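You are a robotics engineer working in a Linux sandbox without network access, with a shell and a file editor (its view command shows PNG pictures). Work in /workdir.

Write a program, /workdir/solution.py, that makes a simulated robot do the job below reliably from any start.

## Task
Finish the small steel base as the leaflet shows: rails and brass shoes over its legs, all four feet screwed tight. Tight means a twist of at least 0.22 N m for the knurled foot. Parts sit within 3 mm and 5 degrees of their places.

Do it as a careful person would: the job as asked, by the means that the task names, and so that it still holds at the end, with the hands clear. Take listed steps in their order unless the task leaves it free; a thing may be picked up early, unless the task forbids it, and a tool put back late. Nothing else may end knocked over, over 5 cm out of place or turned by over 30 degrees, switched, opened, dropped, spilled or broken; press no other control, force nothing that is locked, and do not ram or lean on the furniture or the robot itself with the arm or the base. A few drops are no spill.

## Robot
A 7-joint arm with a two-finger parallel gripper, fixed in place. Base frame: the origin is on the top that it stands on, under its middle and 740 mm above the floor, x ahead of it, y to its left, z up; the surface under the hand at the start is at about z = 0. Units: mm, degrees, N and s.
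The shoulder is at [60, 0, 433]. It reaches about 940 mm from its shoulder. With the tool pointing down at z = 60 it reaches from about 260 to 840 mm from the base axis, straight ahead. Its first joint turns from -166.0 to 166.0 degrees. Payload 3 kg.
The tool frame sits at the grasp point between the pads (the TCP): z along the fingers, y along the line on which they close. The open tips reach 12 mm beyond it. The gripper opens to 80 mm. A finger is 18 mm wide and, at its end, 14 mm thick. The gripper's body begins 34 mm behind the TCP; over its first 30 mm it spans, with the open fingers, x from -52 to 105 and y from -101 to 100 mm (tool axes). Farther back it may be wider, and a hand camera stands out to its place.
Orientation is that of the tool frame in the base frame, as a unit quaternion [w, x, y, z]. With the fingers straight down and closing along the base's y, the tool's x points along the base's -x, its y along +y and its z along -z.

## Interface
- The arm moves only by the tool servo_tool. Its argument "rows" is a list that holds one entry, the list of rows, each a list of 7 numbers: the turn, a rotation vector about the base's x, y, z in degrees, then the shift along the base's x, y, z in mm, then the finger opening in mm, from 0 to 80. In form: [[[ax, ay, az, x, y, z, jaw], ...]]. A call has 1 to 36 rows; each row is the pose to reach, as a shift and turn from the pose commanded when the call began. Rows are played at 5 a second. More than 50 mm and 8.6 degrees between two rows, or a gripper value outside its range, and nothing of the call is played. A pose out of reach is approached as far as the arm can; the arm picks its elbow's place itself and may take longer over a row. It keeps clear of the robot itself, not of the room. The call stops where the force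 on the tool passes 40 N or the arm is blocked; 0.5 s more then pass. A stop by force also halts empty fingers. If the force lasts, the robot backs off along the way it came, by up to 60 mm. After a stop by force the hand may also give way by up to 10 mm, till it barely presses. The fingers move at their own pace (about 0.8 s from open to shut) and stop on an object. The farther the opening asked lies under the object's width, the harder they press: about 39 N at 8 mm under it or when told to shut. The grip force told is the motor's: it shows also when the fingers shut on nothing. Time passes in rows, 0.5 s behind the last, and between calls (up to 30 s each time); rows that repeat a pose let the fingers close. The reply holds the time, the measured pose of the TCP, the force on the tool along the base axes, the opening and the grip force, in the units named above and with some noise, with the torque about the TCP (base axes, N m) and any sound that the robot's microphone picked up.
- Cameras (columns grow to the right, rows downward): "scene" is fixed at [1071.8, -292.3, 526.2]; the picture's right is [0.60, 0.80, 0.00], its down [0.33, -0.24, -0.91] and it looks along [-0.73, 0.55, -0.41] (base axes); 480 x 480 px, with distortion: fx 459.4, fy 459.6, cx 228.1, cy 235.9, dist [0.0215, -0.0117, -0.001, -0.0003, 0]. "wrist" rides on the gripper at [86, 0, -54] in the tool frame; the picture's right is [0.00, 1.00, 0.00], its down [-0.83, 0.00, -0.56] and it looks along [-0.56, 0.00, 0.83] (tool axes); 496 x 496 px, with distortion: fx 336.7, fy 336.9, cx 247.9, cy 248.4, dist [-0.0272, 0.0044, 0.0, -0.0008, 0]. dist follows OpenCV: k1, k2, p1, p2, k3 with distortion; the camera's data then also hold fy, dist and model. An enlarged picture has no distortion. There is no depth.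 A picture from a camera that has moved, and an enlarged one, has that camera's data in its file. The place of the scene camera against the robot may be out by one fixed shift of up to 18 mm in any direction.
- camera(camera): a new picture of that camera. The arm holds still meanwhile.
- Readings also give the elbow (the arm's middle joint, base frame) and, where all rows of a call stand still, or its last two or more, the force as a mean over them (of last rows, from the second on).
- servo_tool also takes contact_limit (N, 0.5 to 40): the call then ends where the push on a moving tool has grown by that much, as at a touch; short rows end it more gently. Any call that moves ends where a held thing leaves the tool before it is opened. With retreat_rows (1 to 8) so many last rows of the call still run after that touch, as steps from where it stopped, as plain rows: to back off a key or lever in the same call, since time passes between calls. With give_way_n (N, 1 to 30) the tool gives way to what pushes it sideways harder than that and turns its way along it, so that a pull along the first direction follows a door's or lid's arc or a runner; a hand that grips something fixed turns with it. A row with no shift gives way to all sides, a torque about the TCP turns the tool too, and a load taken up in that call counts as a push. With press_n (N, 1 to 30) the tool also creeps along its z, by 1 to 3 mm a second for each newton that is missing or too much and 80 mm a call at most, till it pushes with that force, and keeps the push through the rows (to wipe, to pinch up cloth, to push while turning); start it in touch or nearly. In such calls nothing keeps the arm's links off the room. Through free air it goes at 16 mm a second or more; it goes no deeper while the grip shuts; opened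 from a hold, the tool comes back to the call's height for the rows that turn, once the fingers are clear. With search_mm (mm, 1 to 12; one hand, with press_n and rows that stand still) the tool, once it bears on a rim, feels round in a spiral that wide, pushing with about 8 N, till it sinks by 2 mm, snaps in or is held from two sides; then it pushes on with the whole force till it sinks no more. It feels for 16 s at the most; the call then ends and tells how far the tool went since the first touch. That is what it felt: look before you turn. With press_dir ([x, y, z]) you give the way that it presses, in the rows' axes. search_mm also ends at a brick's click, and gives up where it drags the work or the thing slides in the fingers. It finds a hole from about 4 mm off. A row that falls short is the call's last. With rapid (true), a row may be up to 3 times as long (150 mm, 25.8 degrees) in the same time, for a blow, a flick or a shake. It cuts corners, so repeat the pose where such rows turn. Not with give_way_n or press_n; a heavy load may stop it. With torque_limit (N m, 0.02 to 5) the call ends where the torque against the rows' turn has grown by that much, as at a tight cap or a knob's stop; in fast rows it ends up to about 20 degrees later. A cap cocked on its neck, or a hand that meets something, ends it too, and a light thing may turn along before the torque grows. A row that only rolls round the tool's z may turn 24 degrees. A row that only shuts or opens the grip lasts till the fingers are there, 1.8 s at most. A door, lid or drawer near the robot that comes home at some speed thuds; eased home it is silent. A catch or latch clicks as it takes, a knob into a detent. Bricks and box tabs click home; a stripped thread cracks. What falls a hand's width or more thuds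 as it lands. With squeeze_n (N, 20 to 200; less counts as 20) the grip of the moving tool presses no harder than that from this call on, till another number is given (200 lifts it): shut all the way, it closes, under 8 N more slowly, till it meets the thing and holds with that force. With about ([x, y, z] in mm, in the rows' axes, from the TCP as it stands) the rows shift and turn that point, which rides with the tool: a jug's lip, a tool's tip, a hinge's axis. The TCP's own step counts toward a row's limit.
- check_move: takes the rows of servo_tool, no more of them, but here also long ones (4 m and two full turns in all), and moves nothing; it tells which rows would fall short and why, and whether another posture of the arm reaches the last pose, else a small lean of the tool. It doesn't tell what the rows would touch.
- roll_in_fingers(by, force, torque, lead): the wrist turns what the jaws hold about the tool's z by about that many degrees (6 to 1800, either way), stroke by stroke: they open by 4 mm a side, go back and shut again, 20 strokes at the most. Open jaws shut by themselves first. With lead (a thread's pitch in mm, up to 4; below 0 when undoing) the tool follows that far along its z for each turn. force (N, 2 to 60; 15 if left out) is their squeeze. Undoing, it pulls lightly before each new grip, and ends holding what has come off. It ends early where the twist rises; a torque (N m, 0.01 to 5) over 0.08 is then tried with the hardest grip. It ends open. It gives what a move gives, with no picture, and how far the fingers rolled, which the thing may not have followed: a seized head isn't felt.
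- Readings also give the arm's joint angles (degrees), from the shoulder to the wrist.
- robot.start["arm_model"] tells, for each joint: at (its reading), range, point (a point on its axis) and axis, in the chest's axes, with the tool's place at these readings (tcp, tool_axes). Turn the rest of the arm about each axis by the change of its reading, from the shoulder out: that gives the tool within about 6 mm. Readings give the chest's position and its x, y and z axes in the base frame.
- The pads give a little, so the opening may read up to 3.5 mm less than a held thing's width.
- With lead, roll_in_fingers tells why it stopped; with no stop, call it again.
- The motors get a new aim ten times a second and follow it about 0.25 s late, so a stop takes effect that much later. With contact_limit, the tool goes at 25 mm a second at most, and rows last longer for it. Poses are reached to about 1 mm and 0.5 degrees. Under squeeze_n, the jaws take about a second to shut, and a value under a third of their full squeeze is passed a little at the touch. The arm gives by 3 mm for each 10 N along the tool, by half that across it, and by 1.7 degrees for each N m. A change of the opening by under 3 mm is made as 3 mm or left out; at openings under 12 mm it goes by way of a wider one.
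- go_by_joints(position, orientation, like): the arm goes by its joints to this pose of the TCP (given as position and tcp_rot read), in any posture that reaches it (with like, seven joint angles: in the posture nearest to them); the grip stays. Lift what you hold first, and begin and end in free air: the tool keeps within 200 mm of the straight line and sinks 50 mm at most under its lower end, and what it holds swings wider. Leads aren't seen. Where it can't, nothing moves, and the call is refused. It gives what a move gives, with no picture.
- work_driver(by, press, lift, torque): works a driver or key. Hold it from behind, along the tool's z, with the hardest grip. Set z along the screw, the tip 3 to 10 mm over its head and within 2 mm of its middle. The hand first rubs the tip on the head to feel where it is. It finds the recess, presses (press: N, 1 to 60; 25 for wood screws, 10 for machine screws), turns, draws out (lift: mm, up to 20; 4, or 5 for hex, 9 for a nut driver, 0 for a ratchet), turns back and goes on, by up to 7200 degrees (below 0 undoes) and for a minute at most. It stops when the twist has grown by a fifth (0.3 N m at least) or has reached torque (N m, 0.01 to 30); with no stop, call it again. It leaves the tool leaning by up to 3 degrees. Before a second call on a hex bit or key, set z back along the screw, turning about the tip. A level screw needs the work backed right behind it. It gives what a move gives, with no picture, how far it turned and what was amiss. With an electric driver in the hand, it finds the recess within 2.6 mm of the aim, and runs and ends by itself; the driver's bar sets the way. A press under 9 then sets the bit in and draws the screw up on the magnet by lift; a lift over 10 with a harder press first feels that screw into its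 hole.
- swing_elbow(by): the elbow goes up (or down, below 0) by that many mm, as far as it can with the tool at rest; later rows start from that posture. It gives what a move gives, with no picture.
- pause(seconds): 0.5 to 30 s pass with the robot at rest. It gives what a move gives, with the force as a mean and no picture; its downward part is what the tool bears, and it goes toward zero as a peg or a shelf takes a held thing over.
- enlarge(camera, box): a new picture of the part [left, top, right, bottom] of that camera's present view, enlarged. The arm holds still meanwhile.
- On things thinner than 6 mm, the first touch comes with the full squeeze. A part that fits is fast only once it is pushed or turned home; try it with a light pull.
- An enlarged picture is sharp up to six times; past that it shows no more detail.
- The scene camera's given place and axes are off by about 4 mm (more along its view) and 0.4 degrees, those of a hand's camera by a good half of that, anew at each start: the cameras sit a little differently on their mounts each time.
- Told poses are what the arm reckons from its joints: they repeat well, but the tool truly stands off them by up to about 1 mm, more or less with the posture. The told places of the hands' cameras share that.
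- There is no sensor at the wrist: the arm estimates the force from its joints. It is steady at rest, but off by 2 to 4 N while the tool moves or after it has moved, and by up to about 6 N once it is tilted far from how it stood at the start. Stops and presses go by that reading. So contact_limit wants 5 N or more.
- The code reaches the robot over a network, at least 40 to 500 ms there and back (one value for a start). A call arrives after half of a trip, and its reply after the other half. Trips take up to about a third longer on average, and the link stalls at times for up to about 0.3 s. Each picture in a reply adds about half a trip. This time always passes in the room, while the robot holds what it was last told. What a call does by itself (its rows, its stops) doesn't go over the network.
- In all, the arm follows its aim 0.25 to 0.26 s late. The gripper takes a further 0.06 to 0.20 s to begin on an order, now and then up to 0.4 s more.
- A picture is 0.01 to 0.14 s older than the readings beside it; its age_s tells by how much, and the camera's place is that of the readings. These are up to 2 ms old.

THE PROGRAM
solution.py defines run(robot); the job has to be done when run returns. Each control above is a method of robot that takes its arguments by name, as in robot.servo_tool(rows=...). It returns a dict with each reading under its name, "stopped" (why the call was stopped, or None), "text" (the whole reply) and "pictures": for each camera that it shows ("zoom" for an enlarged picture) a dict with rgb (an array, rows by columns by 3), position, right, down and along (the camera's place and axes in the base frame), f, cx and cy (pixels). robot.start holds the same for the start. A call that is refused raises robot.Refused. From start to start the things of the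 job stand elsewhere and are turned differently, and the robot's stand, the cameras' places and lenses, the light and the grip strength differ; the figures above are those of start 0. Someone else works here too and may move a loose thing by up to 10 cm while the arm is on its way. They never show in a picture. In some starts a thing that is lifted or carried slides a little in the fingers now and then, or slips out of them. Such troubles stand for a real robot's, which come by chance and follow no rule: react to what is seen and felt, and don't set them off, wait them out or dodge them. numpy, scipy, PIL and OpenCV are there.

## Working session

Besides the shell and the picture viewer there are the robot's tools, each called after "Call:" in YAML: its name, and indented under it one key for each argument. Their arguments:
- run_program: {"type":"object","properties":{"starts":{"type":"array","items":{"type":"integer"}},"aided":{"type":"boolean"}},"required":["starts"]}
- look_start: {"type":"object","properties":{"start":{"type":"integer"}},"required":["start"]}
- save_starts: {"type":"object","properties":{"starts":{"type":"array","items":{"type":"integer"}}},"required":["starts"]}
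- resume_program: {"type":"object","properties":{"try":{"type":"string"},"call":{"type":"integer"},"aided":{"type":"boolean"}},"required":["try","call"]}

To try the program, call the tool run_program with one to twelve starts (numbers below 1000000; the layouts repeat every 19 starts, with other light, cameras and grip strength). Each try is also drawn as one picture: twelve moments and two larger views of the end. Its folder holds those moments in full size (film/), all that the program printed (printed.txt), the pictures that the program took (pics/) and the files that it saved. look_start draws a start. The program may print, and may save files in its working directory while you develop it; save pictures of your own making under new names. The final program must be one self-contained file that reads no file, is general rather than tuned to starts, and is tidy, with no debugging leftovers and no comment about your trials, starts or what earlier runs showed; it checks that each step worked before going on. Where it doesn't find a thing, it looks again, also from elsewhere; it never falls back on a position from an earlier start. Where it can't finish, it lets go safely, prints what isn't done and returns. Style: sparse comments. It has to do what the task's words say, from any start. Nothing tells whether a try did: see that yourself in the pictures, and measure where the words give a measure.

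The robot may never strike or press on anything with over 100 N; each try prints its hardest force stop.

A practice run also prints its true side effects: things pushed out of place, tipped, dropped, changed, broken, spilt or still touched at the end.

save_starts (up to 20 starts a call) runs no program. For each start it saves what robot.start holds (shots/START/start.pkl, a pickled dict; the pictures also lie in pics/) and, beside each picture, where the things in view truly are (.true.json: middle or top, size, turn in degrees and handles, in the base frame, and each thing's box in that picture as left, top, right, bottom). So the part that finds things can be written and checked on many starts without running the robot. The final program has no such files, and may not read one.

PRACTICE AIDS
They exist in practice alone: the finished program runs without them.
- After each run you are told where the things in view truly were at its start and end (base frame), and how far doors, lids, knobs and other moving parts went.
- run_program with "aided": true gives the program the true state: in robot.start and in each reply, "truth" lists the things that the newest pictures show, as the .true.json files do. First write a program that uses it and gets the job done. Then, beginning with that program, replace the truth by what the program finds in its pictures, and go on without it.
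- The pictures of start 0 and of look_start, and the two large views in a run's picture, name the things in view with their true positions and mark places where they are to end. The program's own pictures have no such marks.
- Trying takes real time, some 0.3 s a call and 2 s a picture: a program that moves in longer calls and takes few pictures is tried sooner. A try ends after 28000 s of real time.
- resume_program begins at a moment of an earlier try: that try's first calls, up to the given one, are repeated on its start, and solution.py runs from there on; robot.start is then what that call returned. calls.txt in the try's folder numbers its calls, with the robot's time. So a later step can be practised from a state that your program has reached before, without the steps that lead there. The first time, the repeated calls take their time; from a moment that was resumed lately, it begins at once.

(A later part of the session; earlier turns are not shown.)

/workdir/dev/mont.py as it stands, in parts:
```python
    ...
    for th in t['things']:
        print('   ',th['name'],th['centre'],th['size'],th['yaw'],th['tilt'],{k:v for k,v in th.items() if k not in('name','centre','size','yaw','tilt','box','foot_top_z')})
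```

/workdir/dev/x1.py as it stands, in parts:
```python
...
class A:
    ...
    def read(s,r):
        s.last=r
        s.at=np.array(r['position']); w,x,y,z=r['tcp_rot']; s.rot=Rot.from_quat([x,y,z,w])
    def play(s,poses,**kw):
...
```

View /workdir/dev/a.png

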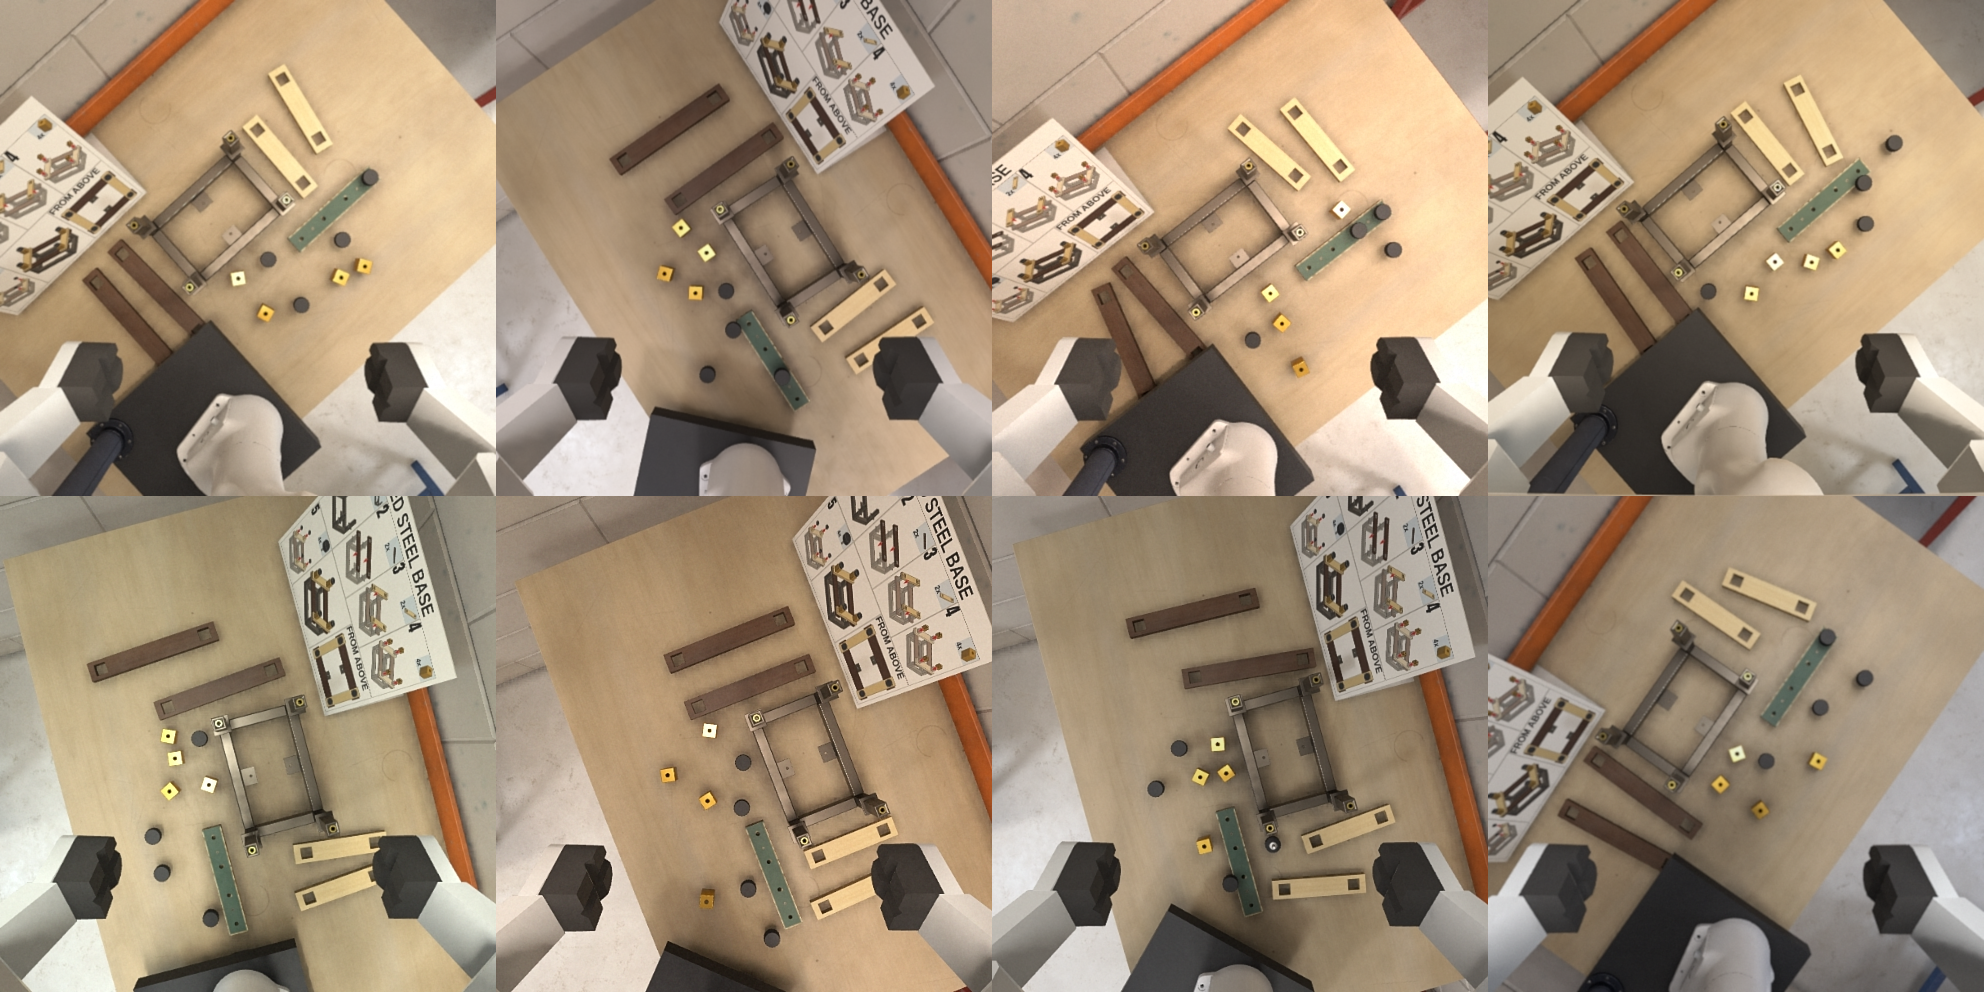

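```bash
cd /workdir/dev; cat > p0_head.py <<'E'
"""Finishes the steel base: long rails, short rails, brass shoes, then the four feet."""
import itertools

import cv2
import numpy as np
from scipy.optimize import least_squares
from scipy.spatial.transform import Rotation as Rot

LEG_TOP, SPAN_X, SPAN_Y = 140.0, 250.0, 160.0
LEGS = np.array([[x * SPAN_X / 2, y * SPAN_Y / 2, 0] for x, y in ((1, 1), (-1, 1), (-1, -1), (1, -1))])
UP = np.array([0.0, 0.0, 1.0])


def rz(deg):
    return Rot.from_euler("z", deg, degrees=True)


def ry(deg):
    return Rot.from_euler("y", deg, degrees=True)


def wrap(deg, period=360.0):
    return (deg + period / 2) % period - period / 2


def bearing(v):
    return float(np.degrees(np.arctan2(v[1], v[0])))


def norm(v):
    return float(np.linalg.norm(v))


def angle(a, b):
    return float(np.degrees((a * b.inv()).magnitude()))


class Pose:
    def __init__(self, p, R=None):
        self.p = np.array(p, float)
        self.R = Rot.identity() if R is None else R

    def __call__(self, points):
        return self.R.apply(points) + self.p

    def __mul__(self, other):
        return Pose(self(other.p), self.R * other.R)

    def __add__(self, shift):
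        return Pose(self.p + shift, self.R)

    def inv(self):
        return Pose(-self.R.inv().apply(self.p), self.R.inv())

    def axis(self, i):
        return self.R.as_matrix()[:, i]

    @property
    def yaw(self):
        return bearing(self.axis(0))


E
cat > p1_vision.py <<'E'
# ---------------------------------------------------------------- seeing

class View:
    """A picture and its camera; mount corrects the camera's told turn and place."""

    def __init__(self, picture, mount=np.zeros(6)):
        self.picture = picture
        self.rgb = np.asarray(picture["rgb"], np.float32)
        self.size = self.rgb.shape[0]
        told = Rot.from_matrix(np.array([picture[k] for k in ("right", "down", "along")]).T)
        self.pose = Pose(picture["position"], told) * Pose(mount[3:], Rot.from_rotvec(mount[:3], degrees=True))
        self.eye, self.axes = self.pose.p, self.pose.R.as_matrix()
        self.f = np.array([picture["f"], picture.get("fy", picture["f"])])
        self.centre = np.array([picture["cx"], picture["cy"]])
        self.dist = picture.get("dist")

    def project(self, points):
        c = (np.asarray(points, float) - self.eye) @ self.axes
        x, y = (np.clip(c[..., i] / np.maximum(c[..., 2], 1.0), -1.5, 1.5) for i in (0, 1))
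        if self.dist is not None:
            k1, k2, p1, p2, k3 = self.dist
            r2 = x * x + y * y
            k = 1 + r2 * (k1 + r2 * (k2 + r2 * k3))
            x, y = x * k + 2 * p1 * x * y + p2 * (r2 + 2 * x * x), y * k + p1 * (r2 + 2 * y * y) + 2 * p2 * x * y
        return np.stack([x, y], -1) * self.f + self.centre

    def scale(self, point):
        """Pixels per mm at this point."""
        return self.f[0] / max((point - self.eye) @ self.axes[:, 2], 1.0)

    def shows(self, points, margin=2):
        uv = self.project(points)
        return ((uv > margin) & (uv < self.size - 1 - margin)).all(-1)

    def colours(self, points):
        return sample(self.rgb, self.project(points)[None])[0]


def sample(image, uv):
    uv = uv.astype(np.float32)
    return cv2.remap(image, uv[..., 0], uv[..., 1], cv2.INTER_LINEAR, borderMode=cv2.BORDER_REPLICATE)


def tones(rgb):
    """Log brightness, redness and blueness: light and colour cast only shift them."""
    c = np.log(rgb + 8.0)
    return np.stack([c.mean(-1), c[..., 0] - c[..., 1], c[..., 2] - c[..., 1]], -1)


class Plan:
    """A picture redrawn from straight above, true to scale at one height."""

    def __init__(self, view, centre, half, step):
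        self.step, self.corner = step, np.array([centre[0] - half, centre[1] - half, centre[2]], float)
        n = int(2 * half / step) + 1
        self.points = self.point(np.stack(np.meshgrid(np.arange(n), np.arange(n)), -1))
        blur = 0.4 * step * view.scale(np.asarray(centre, float))
        rgb = cv2.GaussianBlur(view.rgb, (0, 0), blur) if blur > 0.6 else view.rgb
        self.rgb = sample(rgb, view.project(self.points))
        self.seen = view.shows(self.points)

    def point(self, cells):
        cells = np.asarray(cells, float) * self.step
        return self.corner + np.concatenate([cells, 0 * cells[..., :1]], -1)

    def match(self, edges, yaws):
        """How well the outline's edges agree with the picture's, with the best turn, at each cell."""
        c = np.log(self.rgb + 25.0)
        gx, gy = (cv2.Sobel(c, cv2.CV_32F, *d, scale=1 / 8) for d in ((1, 0), (0, 1)))
        a, b = (gx * gx - gy * gy).sum(-1), (2 * gx * gy).sum(-1)
        field = np.dstack([a, b]) * (self.seen / (np.hypot(a, b) + 0.003))[..., None]
        field = field.astype(np.float32)
        r = int(np.abs(edges[0]).max() * 1.42 / self.step) + 3
        field = cv2.copyMakeBorder(field, r, r, r, r, cv2.BORDER_CONSTANT)
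        best, turn = np.full(self.seen.shape, -1.0, np.float32), np.zeros(self.seen.shape)
        for yaw in yaws:
            points, along = (rz(yaw).apply(e) for e in edges)
            twice = 2 * np.arctan2(along[:, 1], along[:, 0])
            col, row = np.rint(points[:, :2] / self.step).astype(int).T + r
            stamp = np.zeros((2 * r + 1, 2 * r + 1, 2), np.float32)
            np.add.at(stamp, (row, col), -np.c_[np.cos(twice), np.sin(twice)] / len(points))
            score = cv2.matchTemplate(field, stamp, cv2.TM_CCORR)
            turn[score > best] = yaw
            best = np.maximum(best, score)
        return best, turn

    def peaks(self, edges, yaws, least, apart):
        best, turn = self.match(edges, yaws)
        k = 2 * int(apart / self.step) + 1
        rows, cols = np.nonzero((best >= cv2.dilate(best, np.ones((k, k)))) & (best > least))
        found = [(best[r, c], Pose(self.point([c, r]), rz(turn[r, c]))) for r, c in zip(rows, cols)]
        return sorted(found, key=lambda f: -f[0])


def line(a, b, step=1.5):
    a, b = np.array(a, float), np.array(b, float)
    n = max(int(norm(b - a) / step), 2)
    return a + np.outer(np.linspace(0, 1, n), b - a), np.tile((b - a) / norm(b - a), (n, 1))


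def join(*edges):
    return tuple(np.vstack(e) for e in zip(*edges))


def rectangle(length, width, x=0.0, y=0.0, z=0.0, step=1.5, trim=2.0):
    a, b = length / 2, width / 2
    return join(*(line((x + trim - a, y + s * b, z), (x + a - trim, y + s * b, z), step) for s in (-1, 1)),
                *(line((x + s * a, y + trim - b, z), (x + s * a, y + b - trim, z), step) for s in (-1, 1)))


def circle(radius, x=0.0, y=0.0, z=0.0, n=40):
    t = np.arange(n) * 2 * np.pi / n
    return np.c_[x + radius * np.cos(t), y + radius * np.sin(t), z + 0 * t], np.c_[-np.sin(t), np.cos(t), 0 * t]


def patch(length, width, step=4.0):
    x, y = (np.linspace(-s / 2, s / 2, int(s / step) + 2) for s in (length, width))
    return np.array([[a, b, 0.0] for a in x for b in y])


def rail_edges(span):
    return join(rectangle(span + 56, 43.6), *(rectangle(25.6, 25.6, s * span / 2, step=0.8) for s in (-1, 1)))


E
cat > ds.py <<'E'
import pickle,glob,numpy as np
BASE={0:(300,375,0),1:(548.5,17.7,-135),2:(300,375,0),3:(300,375,0),4:(500,25,180),5:(500,-175,180),6:(618.7,88.4,-135),7:(548,159.1,-135),8:(477.3,88.4,-135),9:(400,375,0),10:(548,159.1,-135),11:(400,375,0),12:(548,159.1,-135),13:(500,-175,180),14:(548,159.1,-135),15:(400,375,0),16:(300.5,-406.6,135),17:(618.7,88.4,-135),18:(548,159.1,-135)}
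def load(pat):
    for d in sorted(glob.glob('/workdir/runs/'+pat),key=lambda d:int(d.split('start')[1])):
        s=int(d.split('start')[1]); L=pickle.load(open(d+'/log.pkl','rb'))
        T={}
        for p in L:
            for t in p.get('truth') or []: T[(t['name'],tuple(t['centre']))]=t
        yield s,L,list(T.values())
def lib(*parts):
    g={}
    for p in parts: exec(compile(open('/workdir/dev/'+p).read(),p,'exec'),g)
    return g
E
cat > t.py <<'E'
from ds import *
globals().update(lib('p0_head.py','p1_vision.py'))
import time
ims=[]
for s,L,T in load('007_*'):
    print(s,len(T),[(t['centre'],t['yaw'],t['tilt']) for t in T if t['tilt']])
    w=View([p for p in L if p['tag']=='wide'][0])
    if s in (1,7):
        b=BASE[s]; ims.append(cv2.warpAffine(Plan(w,[b[0],b[1],22],200,.5).rgb,cv2.getRotationMatrix2D((400,400),b[2],1),(800,800)))
z=[p['rgb'] for s,L,T in load('007_start[378]') for p in L if 'foot' in p['tag']]
z=[cv2.resize(x,(266,266)) for x in z]; z+= [z[0]*0]*(12-len(z))
o=np.hstack(ims).astype(np.uint8)
for k in range(0,800,40): o[k,::3]=[0,0,255]
for k in range(0,1600,40): o[::3,k]=[0,0,255]
zz=np.vstack([np.hstack(z[:6]),np.hstack(z[6:])])
cv2.imwrite('a.png',np.vstack([o[140:660,:1596],zz])[...,::-1])
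E
python3 t.py
```

```text
0 12 []
1 12 []
2 12 []
3 12 [([603.0, 183.0, 21.0], 177.0, 5)]
4 12 []
5 12 []
6 12 []
7 12 [([351.0, 76.0, 18.0], -132.0, 180)]
8 12 [([273.0, 86.0, 21.0], -68.0, 6)]
9 12 []
```

View /workdir/dev/a.png

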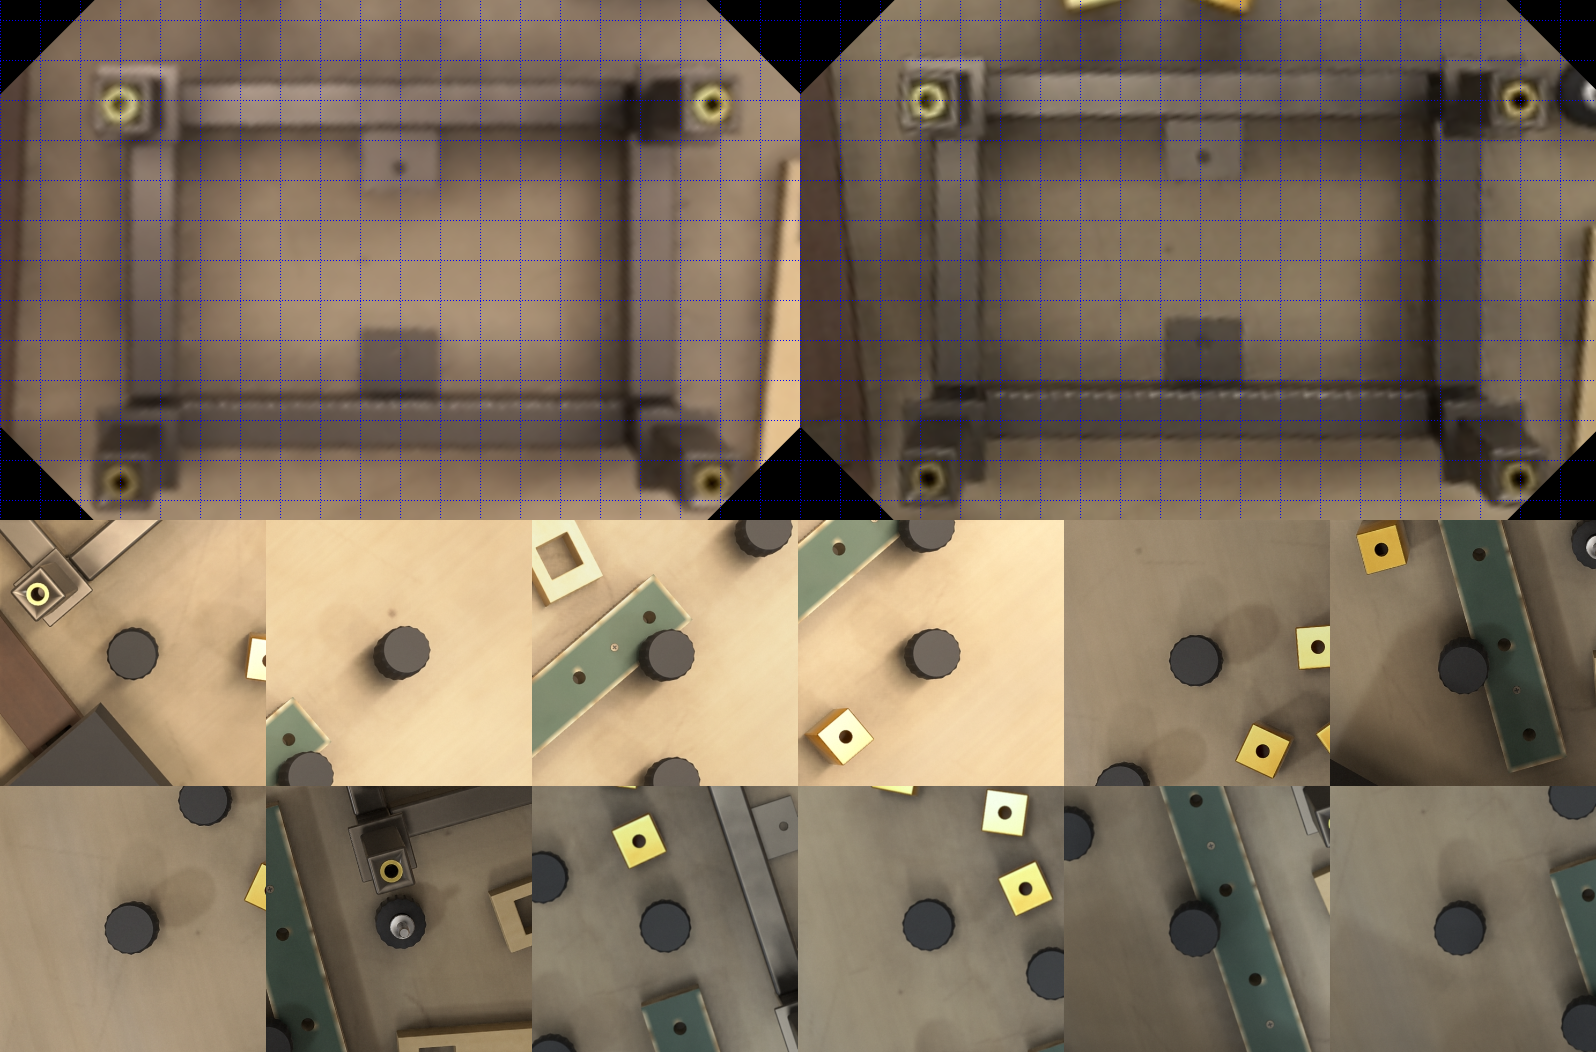

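```bash
cd /workdir/dev; cat > t.py <<'E'
from ds import *
globals().update(lib('p0_head.py','p1_vision.py'))
import time
np.set_printoptions(precision=2,suppress=True,linewidth=200)
frame=join(*(line((-105,s*y,0),(105,s*y,0)) for s in(-1,1) for y in (69,91)),*(line((s*x,-60,0),(s*x,60,0)) for s in(-1,1) for x in (114,136)))
shoe=join(rectangle(30,30,step=1),circle(4.9))
C={}
for s,L,T in load('007_*'):
  for w in [p for p in L if p['tag']=='wide'][:1]:
    w=View(w); t0=time.time()
    out=[]
    for name,edges,z,yaws,ap in (('base',frame,22,range(0,180,3),60),('long',rail_edges(250),14,range(0,180,3),30),('short',rail_edges(160),14,range(0,180,3),30),('shoe',shoe,34,range(0,90,8),16)):
        pl=Plan(w,[*w.eye[:2],z],600,2 if name!='shoe' else 1.5)
        pk=pl.peaks(edges,yaws,0.15,ap)
        tr=[BASE[s][:2]] if name=='base' else [t['centre'][:2] for t in T if name in t['name']]
        good=[(round(float(sc),2),round(min(norm(p.p[:2]-c) for c in tr))) for sc,p in pk if min(norm(p.p[:2]-c) for c in tr)<15]
        bad=[round(float(sc),2) for sc,p in pk if min(norm(p.p[:2]-c) for c in tr)>=15][:2]
        out.append((name,good,bad))
    print(s,out,round(time.time()-t0,1))
    pl=Plan(w,[*w.eye[:2],20],330,3); tab=np.median(tones(pl.rgb)[pl.seen],0)
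    for t in T:
        P=Pose([*t['centre'][:2],t['foot_top_z'][1]],rz(t['yaw']))
        pts=P(patch(120,30)) if 'rail' in t['name'] else P(circle(10)[0])
        C.setdefault(t['name'],[]).append(np.median(tones(w.colours(pts)),0)-tab)
    b=BASE[s]; P=Pose([b[0],b[1],20],rz(b[2]))
    C.setdefault('steel',[]).append(np.median(tones(w.colours(P(patch(150,10)+[0,80,0]))),0)-tab)
    C.setdefault('rack',[]).append(np.median(tones(w.colours(P(patch(150,20)+[215,-165,0]))),0)-tab)
    C.setdefault('table',[]).append(tab)
for k,v in C.items(): print(k,np.percentile(v,[0,10,50,90,100],axis=0).T.tolist() and np.percentile(v,[0,10,50,90,100],axis=0).T.ravel())
E
python3 t.py
```

```text
0 [('base', [(0.78, 3)], [0.37, 0.37]), ('long', [(0.6, 4), (0.57, 6)], [0.54, 0.54]), ('short', [(0.86, 3), (0.85, 2)], [0.61, 0.6]), ('shoe', [(0.92, 1), (0.86, 1), (0.85, 1), (0.8, 2)], [0.75, 0.71])] 5.1
1 [('base', [(0.75, 3)], [0.39, 0.38]), ('long', [(0.7, 3), (0.67, 6)], [0.57, 0.56]), ('short', [(0.92, 1), (0.77, 2)], [0.55, 0.55]), ('shoe', [(0.94, 3), (0.93, 2), (0.92, 4), (0.88, 2)], [0.76, 0.72])] 5.0
2 [('base', [(0.79, 2)], [0.33, 0.32]), ('long', [(0.49, 3), (0.47, 5)], [0.58, 0.56]), ('short', [(0.9, 4), (0.9, 4)], [0.57, 0.53]), ('shoe', [(0.92, 3), (0.91, 4), (0.84, 4), (0.83, 3)], [0.74, 0.71])] 5.0
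3 [('base', [(0.8, 3)], [0.4, 0.39]), ('long', [(0.6, 3), (0.59, 3)], [0.56, 0.54]), ('short', [(0.87, 4), (0.86, 2)], [0.62, 0.61]), ('shoe', [(0.93, 4), (0.92, 5), (0.9, 6), (0.85, 5)], [0.75, 0.73])] 5.0
4 [('base', [(0.78, 2)], [0.41, 0.36]), ('long', [(0.71, 3), (0.55, 2)], [0.61, 0.58]), ('short', [(0.93, 3), (0.91, 1)], [0.59, 0.57]), ('shoe', [(0.92, 1), (0.92, 1), (0.91, 2), (0.88, 2)], [0.79, 0.76])] 5.2
5 [('base', [(0.86, 2)], [0.36, 0.36]), ('long', [(0.76, 2), (0.67, 4)], [0.6, 0.57]), ('short', [(0.81, 3), (0.64, 4)], [0.6, 0.6]), ('shoe', [(0.92, 2), (0.89, 2), (0.88, 2), (0.87, 3)], [0.78, 0.76])] 6.6
6 [('base', [(0.78, 2)], [0.33, 0.33]), ('long', [(0.74, 2), (0.71, 1)], [0.58, 0.56]), ('short', [(0.93, 1), (0.55, 1)], [0.59, 0.58]), ('shoe', [(0.94, 1), (0.87, 1), (0.85, 1), (0.76, 1)], [0.82, 0.7])] 6.7
7 [('base', [(0.76, 6)], [0.37, 0.35]), ('long', [(0.69, 6), (0.65, 6)], [0.55, 0.55]), ('short', [(0.95, 5), (0.87, 6)], [0.57, 0.57]), ('shoe', [(0.93, 4), (0.91, 5), (0.89, 4), (0.84, 4)], [0.75, 0.75])] 6.3
8 [('base', [], [0.71, 0.37]), ('long', [(0.64, 6), (0.61, 6)], [0.55, 0.54]), ('short', [(0.89, 2), (0.47, 5)], [0.54, 0.51]), ('shoe', [(0.92, 3), (0.91, 2), (0.91, 3), (0.9, 3)], [0.76, 0.67])] 6.1
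9 [('base', [(0.78, 7)], [0.36, 0.36]), ('long', [(0.67, 5), (0.58, 3)], [0.57, 0.56]), ('short', [(0.9, 4), (0.88, 5)], [0.58, 0.57]), ('shoe', [(0.92, 2), (0.9, 1), (0.86, 2), (0.79, 2)], [0.74, 0.72])] 6.5
long walnut rail [-0.82 -0.79 -0.62 -0.5  -0.42  0.06  0.09  0.12  0.15  0.16 -0.03 -0.02  0.01  0.05  0.06]
short maple rail [-0.15  0.19  0.3   0.35  0.38 -0.15 -0.06  0.01  0.02  0.05 -0.15 -0.1  -0.08 -0.05 -0.05]
brass leg shoe [-0.36  0.02  0.36  0.55  0.59 -0.19 -0.18 -0.09  0.09  0.13 -0.65 -0.58 -0.23  0.17  0.21]
knurled foot [-0.85 -0.76 -0.55 -0.43 -0.38 -0.1  -0.1  -0.09 -0.07 -0.06  0.15  0.16  0.17  0.18  0.19]
steel [-0.55 -0.49 -0.37 -0.27 -0.01 -0.03 -0.02 -0.01 -0.01 -0.    0.01  0.05  0.07  0.07  0.08]
rack [-0.52 -0.5  -0.32 -0.26 -0.22 -0.27 -0.27 -0.25 -0.2   0.02 -0.01  0.05  0.06  0.08  0.08]
table [ 4.84  4.88  4.98  5.12  5.16  0.07  0.09  0.15  0.19  0.19 -0.26 -0.25 -0.23 -0.17 -0.15]
```

```bash
cd /workdir/dev; python3 - <<'E'
s=open('p1_vision.py').read()
s=s[:s.index('    def match(self')]+'''    def peaks(self, kind, table=None):
        """Places where the kind's outline and tint both fit, the best first."""
        c = np.log(self.rgb + 25.0)
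        gx, gy = (cv2.Sobel(c, cv2.CV_32F, *d, scale=1 / 8) for d in ((1, 0), (0, 1)))
        a, b = (gx * gx - gy * gy).sum(-1), (2 * gx * gy).sum(-1)
        strength = np.hypot(a, b) + 0.003
        tint = 0 * a if table is None else kind.tint(*np.moveaxis(tones(self.rgb) - table, -1, 0))
        field = (np.dstack([a / strength, b / strength, tint]) * self.seen[..., None]).astype(np.float32)
        r = int(np.linalg.norm(np.vstack([kind.edges[0], kind.around]), axis=1).max() / self.step) + 2
        field = cv2.copyMakeBorder(field, r, r, r, r, cv2.BORDER_CONSTANT)
        best, turn = np.full(self.seen.shape, -1.0, np.float32), np.zeros(self.seen.shape)
        for yaw in kind.yaws:
            along = rz(yaw).apply(kind.edges[1])
            twice = 2 * np.arctan2(along[:, 1], along[:, 0])
            stamp = np.zeros((2 * r + 1, 2 * r + 1, 3), np.float32)
            for points, layer, weight in ((kind.edges[0], 0, -np.cos(twice)), (kind.edges[0], 1, -np.sin(twice)),
                                          (kind.face, 2, 1.0), (kind.around, 2, -1.0)):
                col, row = np.rint(rz(yaw).apply(points)[:, :2] / self.step).astype(int).T + r
                np.add.at(stamp[..., layer], (row, col), weight / len(points))
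            score = cv2.matchTemplate(field, stamp, cv2.TM_CCORR)
            turn[score > best] = yaw
            best = np.maximum(best, score)
        k = 2 * int(kind.apart / self.step) + 1
        rows, cols = np.nonzero((best >= cv2.dilate(best, np.ones((k, k)))) & (best > kind.least))
        found = [(best[r, c], Pose(self.point([c, r]), rz(turn[r, c]))) for r, c in zip(rows, cols)]
        return sorted(found, key=lambda f: -f[0])


'''+s[s.index('def line('):s.index('def rail_edges')]+'''def edge_offsets(view, points, tangents, reach):
    """For each outline point: its normal in the picture, the nearest strong edge along it (px), and its strength."""
    uv = view.project(points)
    t = view.project(points + 0.2 * tangents) - uv
    normals = np.c_[-t[:, 1], t[:, 0]] / (np.linalg.norm(t, axis=1, keepdims=True) + 1e-9)
    steps = np.linspace(-1, 1, 33) * max(reach * view.scale(points.mean(0)), 4.0)
    gap = steps[1] - steps[0]
    image = cv2.GaussianBlur(np.log(view.rgb + 40.0), (0, 0), max(1.0, 0.9 * gap))
    profile = sample(image, uv[:, None] + steps[:, None] * normals[:, None])
    slope = np.linalg.norm(np.gradient(profile, axis=1), axis=2) * max(1.5, gap) / gap
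    crest = (slope[:, 1:-1] >= slope[:, :-2]) & (slope[:, 1:-1] > slope[:, 2:])
    i = 1 + np.argmax(crest * slope[:, 1:-1] * np.exp(-(steps[1:-1] / steps[-1]) ** 2), axis=1)
    n = np.arange(len(i))
    left, mid, right = slope[n, i - 1], slope[n, i], slope[n, i + 1]
    offset = steps[i] + gap * np.clip(0.5 * (left - right) / (left - 2 * mid + right - 1e-9), -1, 1)
    return uv, normals, offset, np.clip(mid / 0.03, 0, 1) * crest.any(1)


def fit(views, edges, pose, slack, reaches, hidden=None):
    """Moves the pose till its outline lies on the pictures' edges. Gives it and the share of the outline found.

    slack: how far it may shift (mm) and turn (degrees) along its own axes; reaches: how far edges are sought.
    """
    slack = np.array(slack, float)
    start, x, share = pose, np.zeros(6), 0.0

    def moved(x):
        return start * Pose(x[:3] * slack[:3], Rot.from_rotvec(x[3:] * slack[3:], degrees=True))

    for reach in reaches:
        pose, rows, count = moved(x), [], 0
        for view in views:
            points, tangents = edges(pose.inv()(view.eye)) if callable(edges) else edges
            keep = view.shows(pose(points), 4)
            if hidden is not None:
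                keep &= ~hidden(view, pose(points))
            if keep.sum() < 12:
                continue
            points, count = points[keep], count + keep.sum()
            uv, normals, offset, strength = edge_offsets(view, pose(points), pose.R.apply(tangents[keep]), reach)
            slopes = [((view.project(moved(x + d)(points)) - uv) * normals).sum(1) / 0.01 for d in np.eye(6) * 0.01]
            scale = view.scale(pose(points).mean(0))
            rows.append(np.c_[np.array(slopes).T / scale, offset / scale, strength, 0 * offset + 1 / scale])
        if not rows:
            return pose, 0.0
        rows = np.vstack(rows)
        jac, offset, strength, pixel = rows[:, :6], rows[:, 6], rows[:, 7], rows[:, 8]
        step = np.zeros(6)
        for width in np.geomspace(0.6, 0.2, 6) * reach:
            weight = strength / (1 + ((offset - jac @ step) / np.maximum(width, 0.7 * pixel)) ** 2) ** 2
            weight = weight * 30 / (count * (0.25 * reach) ** 2)
            step = np.linalg.solve(jac.T @ (jac * weight[:, None]) + np.eye(6), jac.T @ (weight * offset) - x)
        x = x + step
        share = float(np.mean(strength * (np.abs(offset - jac @ step) < 0.5 + pixel)))
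    return moved(x), share


def soft(x):
    return np.clip(0.5 + x, 0.0, 1.0)


class Kind:
    """What a part looks like. Its frame lies in the middle of its top face, with x along its length."""

    def __init__(self, name, size, edges, tint=None, yaws=(0,), least=1.0, step=2.0, apart=16.0, holes=(), face=None):
        self.name, self.size, self.edges, self.tint, self.yaws = name, np.array(size, float), edges, tint, yaws
        self.least, self.step, self.apart = least, step, apart
        self.face = patch(size[0] - 6, size[1] - 6) if face is None else face
        self.around = rectangle(size[0] + 12, size[1] + 12, step=4)[0]
        for x, width in holes:
            self.face = self.face[np.abs(self.face - [x, 0, 0]).max(1) > width / 2 + 2]
            self.around = np.vstack([self.around, patch(width - 5, width - 5, 3) + [x, 0, 0]])


def rail(name, span, tint):
    holes = [(s * span / 2, 25.6) for s in (-1, 1)]
    edges = join(rectangle(span + 55.6, 43.6), *(rectangle(w, w, x, step=0.8) for x, w in holes))
    return Kind(name, (span + 56, 44, 14), edges, tint, range(0, 180, 3), 0.85, 2.5, 30, holes)


LONG = rail("long walnut rail", SPAN_X,
            lambda light, red, blue: soft(-5 * light - 1.2) * soft(20 * red - 0.8) * soft(10 * blue + 2))
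SHORT = rail("short maple rail", SPAN_Y,
             lambda light, red, blue: np.clip(2 * light - 5 * blue, -0.4, 1.2) * soft(10 * blue + 3))
SHOE = Kind("brass shoe", (30, 30, 34.5), join(rectangle(29.8, 29.8, step=1), circle(4.85, n=60)),
            lambda light, red, blue: np.maximum(soft(-8 * blue - 1.4), soft(6 * light - 1.8)),
            range(0, 90, 10), 1.1, 1.5, holes=[(0, 8)])
FOOT = Kind("foot", (36, 36, 28), circle(17.5),
            lambda light, red, blue: 2 * soft(-6 * light - 1.2) * soft(20 * blue - 2) * soft(20 * red + 3.4),
            face=join(circle(5, n=8), circle(10, n=16), circle(14, n=16))[0], least=0.7)
RACK = Kind("rack", (240, 40, 18), rectangle(240, 40), lambda light, red, blue: soft(-15 * red - 2.4),
            range(0, 180, 4), 1.0, 3.0, 100)
FRAME = Kind("base", (274, 184, 22),
             join(*(line((-105, s * y, 0), (105, s * y, 0)) for s in (-1, 1) for y in (69, 91)),
                  *(line((s * x, -60, 0), (s * x, 60, 0)) for s in (-1, 1) for x in (114, 136))),
             yaws=range(0, 180, 3), least=0.55, apart=60)
RING = Kind("ring", (13, 13, LEG_TOP), join(circle(6.5), circle(4.15)), least=0.4, step=0.4, apart=5)


def hull_edges(radius, top, bottom, eye, n):
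    """The outline of an upright cylinder as seen from the eye."""
    edges = []
    for z, face_seen in ((top, eye[2] > top), (bottom, eye[2] < bottom)):
        points, tangents = circle(radius, z=z, n=n)
        keep = (points[:, :2] @ eye[:2] > radius ** 2) != face_seen
        edges.append((points[keep], tangents[keep]))
    if norm(eye[:2]) > max(radius, 0.2 * abs(eye[2])):
        for side in (-1, 1):
            p = rz(bearing(eye) + side * np.degrees(np.arccos(radius / norm(eye[:2])))).apply([radius, 0, 0])
            edges.append(line(p + UP * top, p + UP * bottom, 1.2))
    return join(*edges)


def foot_edges(eye):
    points, tangents = join(hull_edges(8.5, -14, -18, eye, 24), hull_edges(3.8, -21, -34.5, eye, 12))
    rays = points[:, None] + np.linspace(0.5, 45, 40)[:, None] * ((eye - points) / norm(eye))[:, None]
    behind = ((np.hypot(rays[..., 0], rays[..., 1]) < 19) & (np.abs(rays[..., 2] + 7) < 7.1)).any(1)
    return join(hull_edges(17.5, -1.0, -13.5, eye, 72), (points[~behind], tangents[~behind]))


'''
open('p1_vision.py','w').write(s)
E
cat > t.py <<'E'
from ds import *
globals().update(lib('p0_head.py','p1_vision.py'))
import time,sys
np.set_printoptions(precision=2,suppress=True,linewidth=200)
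for s,L,T in load(sys.argv[1]):
  for w in [p for p in L if p['tag']=='wide'][:1]:
    w=View(w); t0=time.time()
    out=''
    pl=Plan(w,[*w.eye[:2],20],330,3); tab=np.median(tones(pl.rgb)[pl.seen],0)
    for name,K in (('long',LONG),('short',SHORT),('shoe',SHOE),('foot',FOOT),('rack',RACK)):
        pl=Plan(w,[*w.eye[:2],K.size[2]],600,K.step)
        pk=pl.peaks(K,tab)
        if K is RACK:
            b=BASE[s]; P=Pose([b[0],b[1],18],rz(b[2])); out+=' rack '+str([(round(float(sc),2),P.inv()(p.p)[:2].round()) for sc,p in pk]); continue
        tr=[t['centre'][:2] for t in T if name in t['name']]
        good=[round(float(sc),2) for sc,p in pk if min(norm(p.p[:2]-c) for c in tr)<15]
        bad=[round(float(sc),2) for sc,p in pk if min(norm(p.p[:2]-c) for c in tr)>=15]
        out+=f' {name} {good} X{len(bad)}{bad[:2]}'
    print(s,out,round(time.time()-t0,1))
E
python3 t.py '007_*'
```

```text
0  long [1.3, 1.23] X2[1.11, 1.11] short [1.79, 1.79] X0[] shoe [1.68, 1.65, 1.56, 1.48] X0[] foot [2.8, 2.76, 2.76, 2.69] X45[1.63, 1.62] rack [(1.35, array([ 211., -169.]))] 6.2
1  long [1.58, 1.5] X0[] short [2.17, 1.56] X0[] shoe [1.74, 1.73, 1.73, 1.66] X0[] foot [2.95, 2.9, 2.86, 2.64] X38[1.58, 1.46] rack [(1.47, array([ 214., -162.]))] 6.1
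2  long [1.2, 1.14] X2[0.98, 0.93] short [1.91, 1.88] X0[] shoe [1.79, 1.6, 1.51, 1.33] X0[] foot [2.84, 2.82, 2.76, 2.73] X51[1.48, 1.42] rack [(1.3, array([ 215., -155.]))] 5.8
3  long [1.33, 1.27] X2[1.14, 1.08] short [1.78, 1.69] X0[] shoe [1.86, 1.62, 1.51, 1.48] X0[] foot [2.85, 2.84, 2.72, 2.69] X48[1.62, 1.49] rack [(1.39, array([ 210., -166.]))] 5.8
4  long [1.54, 1.33] X0[] short [1.8, 1.7] X0[] shoe [1.83, 1.79, 1.67, 1.66] X0[] foot [2.9, 2.87, 2.84, 2.78] X42[1.63, 1.55] rack [(1.69, array([ 212., -162.]))] 6.0
5  long [1.61, 1.46] X0[] short [1.84, 1.62] X0[] shoe [1.74, 1.68, 1.62, 1.62] X0[] foot [2.84, 2.82, 2.81, 2.76] X50[1.46, 1.46] rack [(1.69, array([ 214., -166.]))] 6.1
6  long [1.56, 1.56] X0[] short [2.01, 1.34] X0[] shoe [1.71, 1.67, 1.64, 1.46] X0[] foot [2.92, 2.9, 2.83, 2.82] X34[1.58, 1.44] rack [(1.58, array([ 215., -166.]))] 5.9
7  long [1.6, 1.45] X0[] short [2.05, 2.01] X0[] shoe [1.72, 1.69, 1.68, 1.62] X1[1.22] foot [2.9, 2.89, 2.71, 2.34] X42[1.64, 1.45] rack [(1.53, array([ 218., -164.]))] 6.0
8  long [1.51, 1.47] X0[] short [2.05, 1.18] X1[1.03] shoe [1.77, 1.74, 1.72, 1.69] X0[] foot [2.92, 2.92, 2.92, 2.82] X44[1.63, 1.44] rack [(1.49, array([ 166., -120.]))] 6.1
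9  long [1.5, 1.34] X1[1.08] short [2.01, 1.97] X0[] shoe [1.78, 1.71, 1.62, 1.6] X0[] foot [2.92, 2.88, 2.77, 2.74] X58[1.42, 1.38] rack [(1.33, array([ 207., -166.]))] 6.2
```

```bash
cd /workdir/dev; sed -i 's/^BASE={\(.*\)8:(477.3,88.4,-135)/BASE={\18:(477.3,159.1,-135)/' ds.py; cat > p2_arm.py <<'E'
# ---------------------------------------------------------------- moving

class Trouble(Exception):
    """A step didn't work."""


def tool(yaw, tilt=0.0):
    """Fingers down with the camera looking towards yaw; tilt swings the fingers away from there, the camera up."""
    return rz(yaw) * ry(180 + tilt)


def blend(a, b, t):
    return Pose(a.p + t * (b.p - a.p), Rot.from_rotvec(t * (b.R * a.R.inv()).as_rotvec()) * a.R)


def steps(path, mm, deg):
    """Poses along path(0..1), easing in and out, no farther apart than given."""
    n = 1
    while True:
        t = np.linspace(0, 1, n + 1)
        poses = [path(s) for s in t - 0.6 * np.sin(2 * np.pi * t) / (2 * np.pi)]
        worst = max(max(norm(a.p - b.p) / mm, angle(a.R, b.R) / deg) for a, b in zip(poses, poses[1:]))
        if worst <= 1:
            return poses[1:]
        n = max(n + 1, int(n * worst))


def straight(a, b, mm=40.0, deg=8.0):
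    return steps(lambda t: blend(a, b, t), mm, deg)


class Arm:
    CRUISE = 305.0

    def __init__(self, robot):
        self.robot = robot
        self.read(robot.start)
        self.goal, self.jaw = self.at, 80.0
        self.shoulder = np.array(robot.start["chest position"]) + robot.start["arm_model"]["point"][1]
        view = View(robot.start["pictures"]["wrist"])
        self.camera = self.at.inv() * view.pose

    def read(self, reply):
        w, x, y, z = reply["tcp_rot"]
        self.at, self.reply = Pose(reply["position"], Rot.from_quat([x, y, z, w])), reply
        return reply

    def rows(self, poses, jaw):
        return [[[*map(float, (p.R * self.goal.R.inv()).as_rotvec(degrees=True)), *map(float, p.p - self.goal.p),
                  float(jaw)] for p in poses]]

    def play(self, poses, jaw=None, may_stop=False, **options):
        """Runs the poses. Gives why they were stopped, or None."""
        self.jaw = self.jaw if jaw is None else jaw
        for i in range(0, len(poses), 36):
            reply = self.read(self.robot.servo_tool(rows=self.rows(poses[i:i + 36], self.jaw), **options))
            self.goal = poses[i:i + 36][-1]
            if reply["stopped"] or norm(self.at.p - self.goal.p) > 4 or "press_n" in options:
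                self.goal = self.at
            if reply["stopped"]:
                if may_stop:
                    return reply["stopped"]
                raise Trouble("the arm was stopped: " + reply["stopped"])
        return None

    def move(self, pose, mm=40.0, deg=8.0, rest=0, **options):
        return self.play(straight(self.goal, pose, mm, deg) + [pose] * rest, **options)

    def polar(self, pose):
        """Radius, bearing and height about the shoulder, then the hand's roll and lean against that bearing."""
        d = pose.p - self.shoulder
        local = rz(-bearing(d)) * pose.R * ry(180)
        q = local.as_quat()
        roll = wrap(np.degrees(2 * np.arctan2(q[2], q[3])) - 45) + 45
        return np.r_[norm(d[:2]), bearing(d), pose.p[2], roll, (local * rz(-roll)).as_rotvec()]

    def unpolar(self, v):
        return Pose(self.shoulder * [1, 1, 0] + rz(v[1]).apply([v[0], 0, v[2]]),
                    rz(v[1]) * Rot.from_rotvec(v[4:]) * rz(v[3]) * ry(180))

    def arc(self, a, b, mm=45.0, deg=8.0):
        """Round the robot rather than through it, and the way round that the wrist can roll."""
        a, b = self.polar(a), self.polar(b)
        return steps(lambda t: self.unpolar(a + t * (b - a)), mm, deg)

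    def wrist(self, pose):
        z = pose.axis(2)
        behind = pose.p - 207 * z
        inward = self.shoulder - behind
        side = np.cross(z, np.cross((pose.p - self.shoulder) * [-1, -1, 0], -UP))
        side = side if norm(side) > 1e-6 else inward
        return behind + 88 * side / norm(side) * -1

    def within_reach(self, pose, spare=0.0):
        return 225 + spare < norm(self.wrist(pose) - self.shoulder) < 714 - spare

    def above(self, pose):
        """The place at cruising height from which the hand comes down to this pose."""
        v = self.polar(pose)
        v[0], v[2] = np.clip(v[0], 330, 760), max(v[2], self.CRUISE)
        return self.unpolar(v)

    def route(self, pose):
        up, over = self.above(self.goal), self.above(pose)
        if norm(pose.p - self.goal.p) < 120 and abs(self.polar(pose)[3] - self.polar(self.goal)[3]) < 100:
            return self.arc(self.goal, pose)
        legs = [(a, b) for a, b in ((self.goal, up), (up, over), (over, pose)) if norm(a.p - b.p) + angle(a.R, b.R) > 0.1]
        return [p for a, b in legs for p in self.arc(a, b)]

    def travel(self, pose, rest=2, **options):
        self.play(self.route(pose) + [pose] * rest, **options)

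    def can_follow(self, poses):
        poses = [poses[i] for i in sorted(set(np.linspace(0, len(poses) - 1, 36).astype(int)))]
        try:
            return "fall short" not in self.robot.check_move(rows=self.rows(poses, self.jaw))["text"]
        except self.robot.Refused:
            return False


class Eyes:
    def __init__(self, arm):
        self.arm, self.robot, self.mount = arm, arm.robot, np.zeros(6)
        self.lens = self.robot.start["pictures"]["wrist"]

    def expected(self, pose=None):
        """The view that the hand's camera has from this pose of the tool."""
        camera = (pose or self.arm.at) * self.arm.camera
        right, down, along = camera.R.as_matrix().T
        return View(dict(self.lens, position=camera.p, right=right, down=down, along=along), self.mount)

    def wide(self):
        return View(self.robot.camera(camera="wrist")["pictures"]["wrist"], self.mount)

    def zoom(self, points, margin):
        """An enlarged view of these points and that many mm about them."""
        view, points = self.expected(), np.atleast_2d(points)
        uv = np.clip(view.project(points), 0, view.size)
        half = np.ptp(uv, axis=0).max() / 2 + margin * view.scale(points.mean(0))
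        half = int(np.clip(half, 42, view.size / 2 - 8))
        u, v = np.clip((uv.min(0) + uv.max(0)) / 2, half, view.size - half).astype(int).tolist()
        reply = self.robot.enlarge(camera="wrist", box=[u - half, v - half, u + half, v + half])
        return View(reply["pictures"]["zoom"], self.mount)

    def post(self, point, yaw, tilt, distance, slant, side=0.0):
        """The tool's pose with the camera that far from the point, looking at it slant degrees off the vertical."""
        eye = point + (rz(yaw) * ry(-slant)).apply([0, side, distance])
        return Pose(eye - tool(yaw, tilt).apply(self.arm.camera.p), tool(yaw, tilt))

    def bore(self, kind, point, doubt):
        """Finds a round hole near the point. Gives its place and the view, or None."""
        view = self.zoom(point, doubt + 10)
        for _, pose in Plan(view, point, doubt + 8, kind.step).peaks(kind)[:2]:
            pose, share = fit([view], kind.edges, pose, (2, 2, 0, 0, 0, 0), (1.0, 0.6, 0.5))
            if share > 0.6:
                return pose.p, view
        return None

    def calibrate(self, ring):
        """Looks at one leg's ring from all round to learn how the camera truly sits on the hand."""
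        ahead, sights = bearing(ring - self.arm.shoulder), []
        for yaw, *rest in ((180, 34, 330, 0, 0), (180, 0, 130, 15, 0), (90, 0, 130, 45, 0), (90, 0, 230, 12, 80),
                           (0, 0, 130, 15, -45), (0, -15, 150, 50, 0), (0, 25, 130, 0, 0), (-85, 0, 130, 15, 0),
                           (-85, 0, 130, 50, 40)):
            self.arm.travel(self.post(ring, ahead + yaw, *rest), rest=4)
            found = self.bore(RING, ring, 9)
            if found:
                sights.append((found[1].picture, found[1].project(found[0])))
        if len(sights) < 6:
            raise Trouble("the leg's ring wasn't seen often enough to check the camera")

        def misses(x):
            views = [View(picture, x[:6]) for picture, _ in sights]
            off = [(v.project(x[6:]) - uv) / v.scale(x[6:]) for v, (_, uv) in zip(views, sights)]
            return np.r_[np.ravel(off) / 0.12, x[:3] / 0.4, x[3:6] / 2.5, (x[8] - LEG_TOP) / 1.0]

        result = least_squares(misses, np.r_[np.zeros(6), ring], loss="soft_l1")
        self.mount = result.x[:6]
        print('calib', len(sights), result.x.round(2), 'rms', np.std(result.fun[:-7] * .12).round(3))  # DBG
        return result.x[6:]


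E
python3 - <<'E'
s=open('/workdir/dev/p2_arm.py').read()
a=s.index('    def wrist(self'); b=s.index('    def within_reach')
s=s[:a]+'''    def wrist(self, pose):
        across = np.cross(UP, pose.p - 207 * pose.axis(2) - self.shoulder)
        inward = np.cross(pose.axis(2), -across)
        return pose.p - 207 * pose.axis(2) + 88 * inward / norm(inward)

'''+s[b:]
open('/workdir/dev/p2_arm.py','w').write(s)
E
cat > dbg.py <<'E'

import pickle as _pk
_LOG=[]
class _Spy:
    def __init__(s,r): s.r=r; s.start=r.start; s.Refused=r.Refused; s.n=0; s.last=r.start
    def __getattr__(s,name):
        f=getattr(s.r,name)
        def g(**kw):
            rep=f(**kw); s.n+=1
            if 'position' in rep: s.last=rep
            for p in rep.get('pictures',{}).values():
                _LOG.append(dict(p,n=s.n,tag='wide' if name=='camera' else 'zoom',truth=rep.get('truth'),tcp=s.last['position'],quat=s.last['tcp_rot']))
            _CALLS.append(f"{s.n} {name} { {k:v for k,v in kw.items() if k!='rows'} } rows={len(kw['rows'][0]) if 'rows' in kw else ''} | "+' ; '.join(l for l in rep['text'].split('\n') if not l.startswith(('chest','elbow','joints allow'))))
            return rep
        return g
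_CALLS=[]
_run=run
def run(robot):
    global SPY
    SPY=_Spy(robot)
    try: _run(SPY)
    finally:
        _pk.dump(_LOG,open('log.pkl','wb')); open('spy.txt','w').write('\n'.join(_CALLS))
E
cat > mk.sh <<'E'
#!/bin/bash
cd /workdir/dev; cat "$@" dbg.py > ../solution.py; python3 -m py_compile ../solution.py
E
chmod +x mk.sh; cat > e1.py <<'E'
def run(robot):
    arm=Arm(robot); eyes=Eyes(arm)
    s=View(robot.start['pictures']['scene']); aim=s.eye+s.axes[:,2]*(100-s.eye[2])/s.axes[2,2]
    az=bearing(aim-arm.shoulder)
    arm.travel(Pose([*aim[:2],480],tool(az)),rest=0)
    arm.travel(eyes.post(aim*[1,1,0],az+180,34,780,0))
    w=eyes.wide(); T=_LOG[-1]['truth']
    base=Plan(w,[*aim[:2],22],500,2).peaks(FRAME)[0][1]; base.p[2]=140
    rings=[eyes.bore(RING,p,12) for p in base(LEGS)]
    rings=[r[0] for r in rings if r]
    ring=min(rings,key=lambda r:norm(r-aim))
    print(len(rings),[r.round(1) for r in rings])
    eyes.calibrate(ring)
    for t in T:
        if 'foot' in t['name'] and (t['tilt'] or t['centre'][2]>19):
            p=np.array(t['centre'],float); a=bearing(p-arm.shoulder)
            for args in ((a+180,25,260,0),(a+180,0,260,35)):
                arm.travel(eyes.post(p,*args)); eyes.zoom(p,35); _LOG[-1].update(tag='foot',t=t,mount=eyes.mount)
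E
./mk.sh p0_head.py p1_vision.py p2_arm.py e1.py
```

```text
(no output)
```

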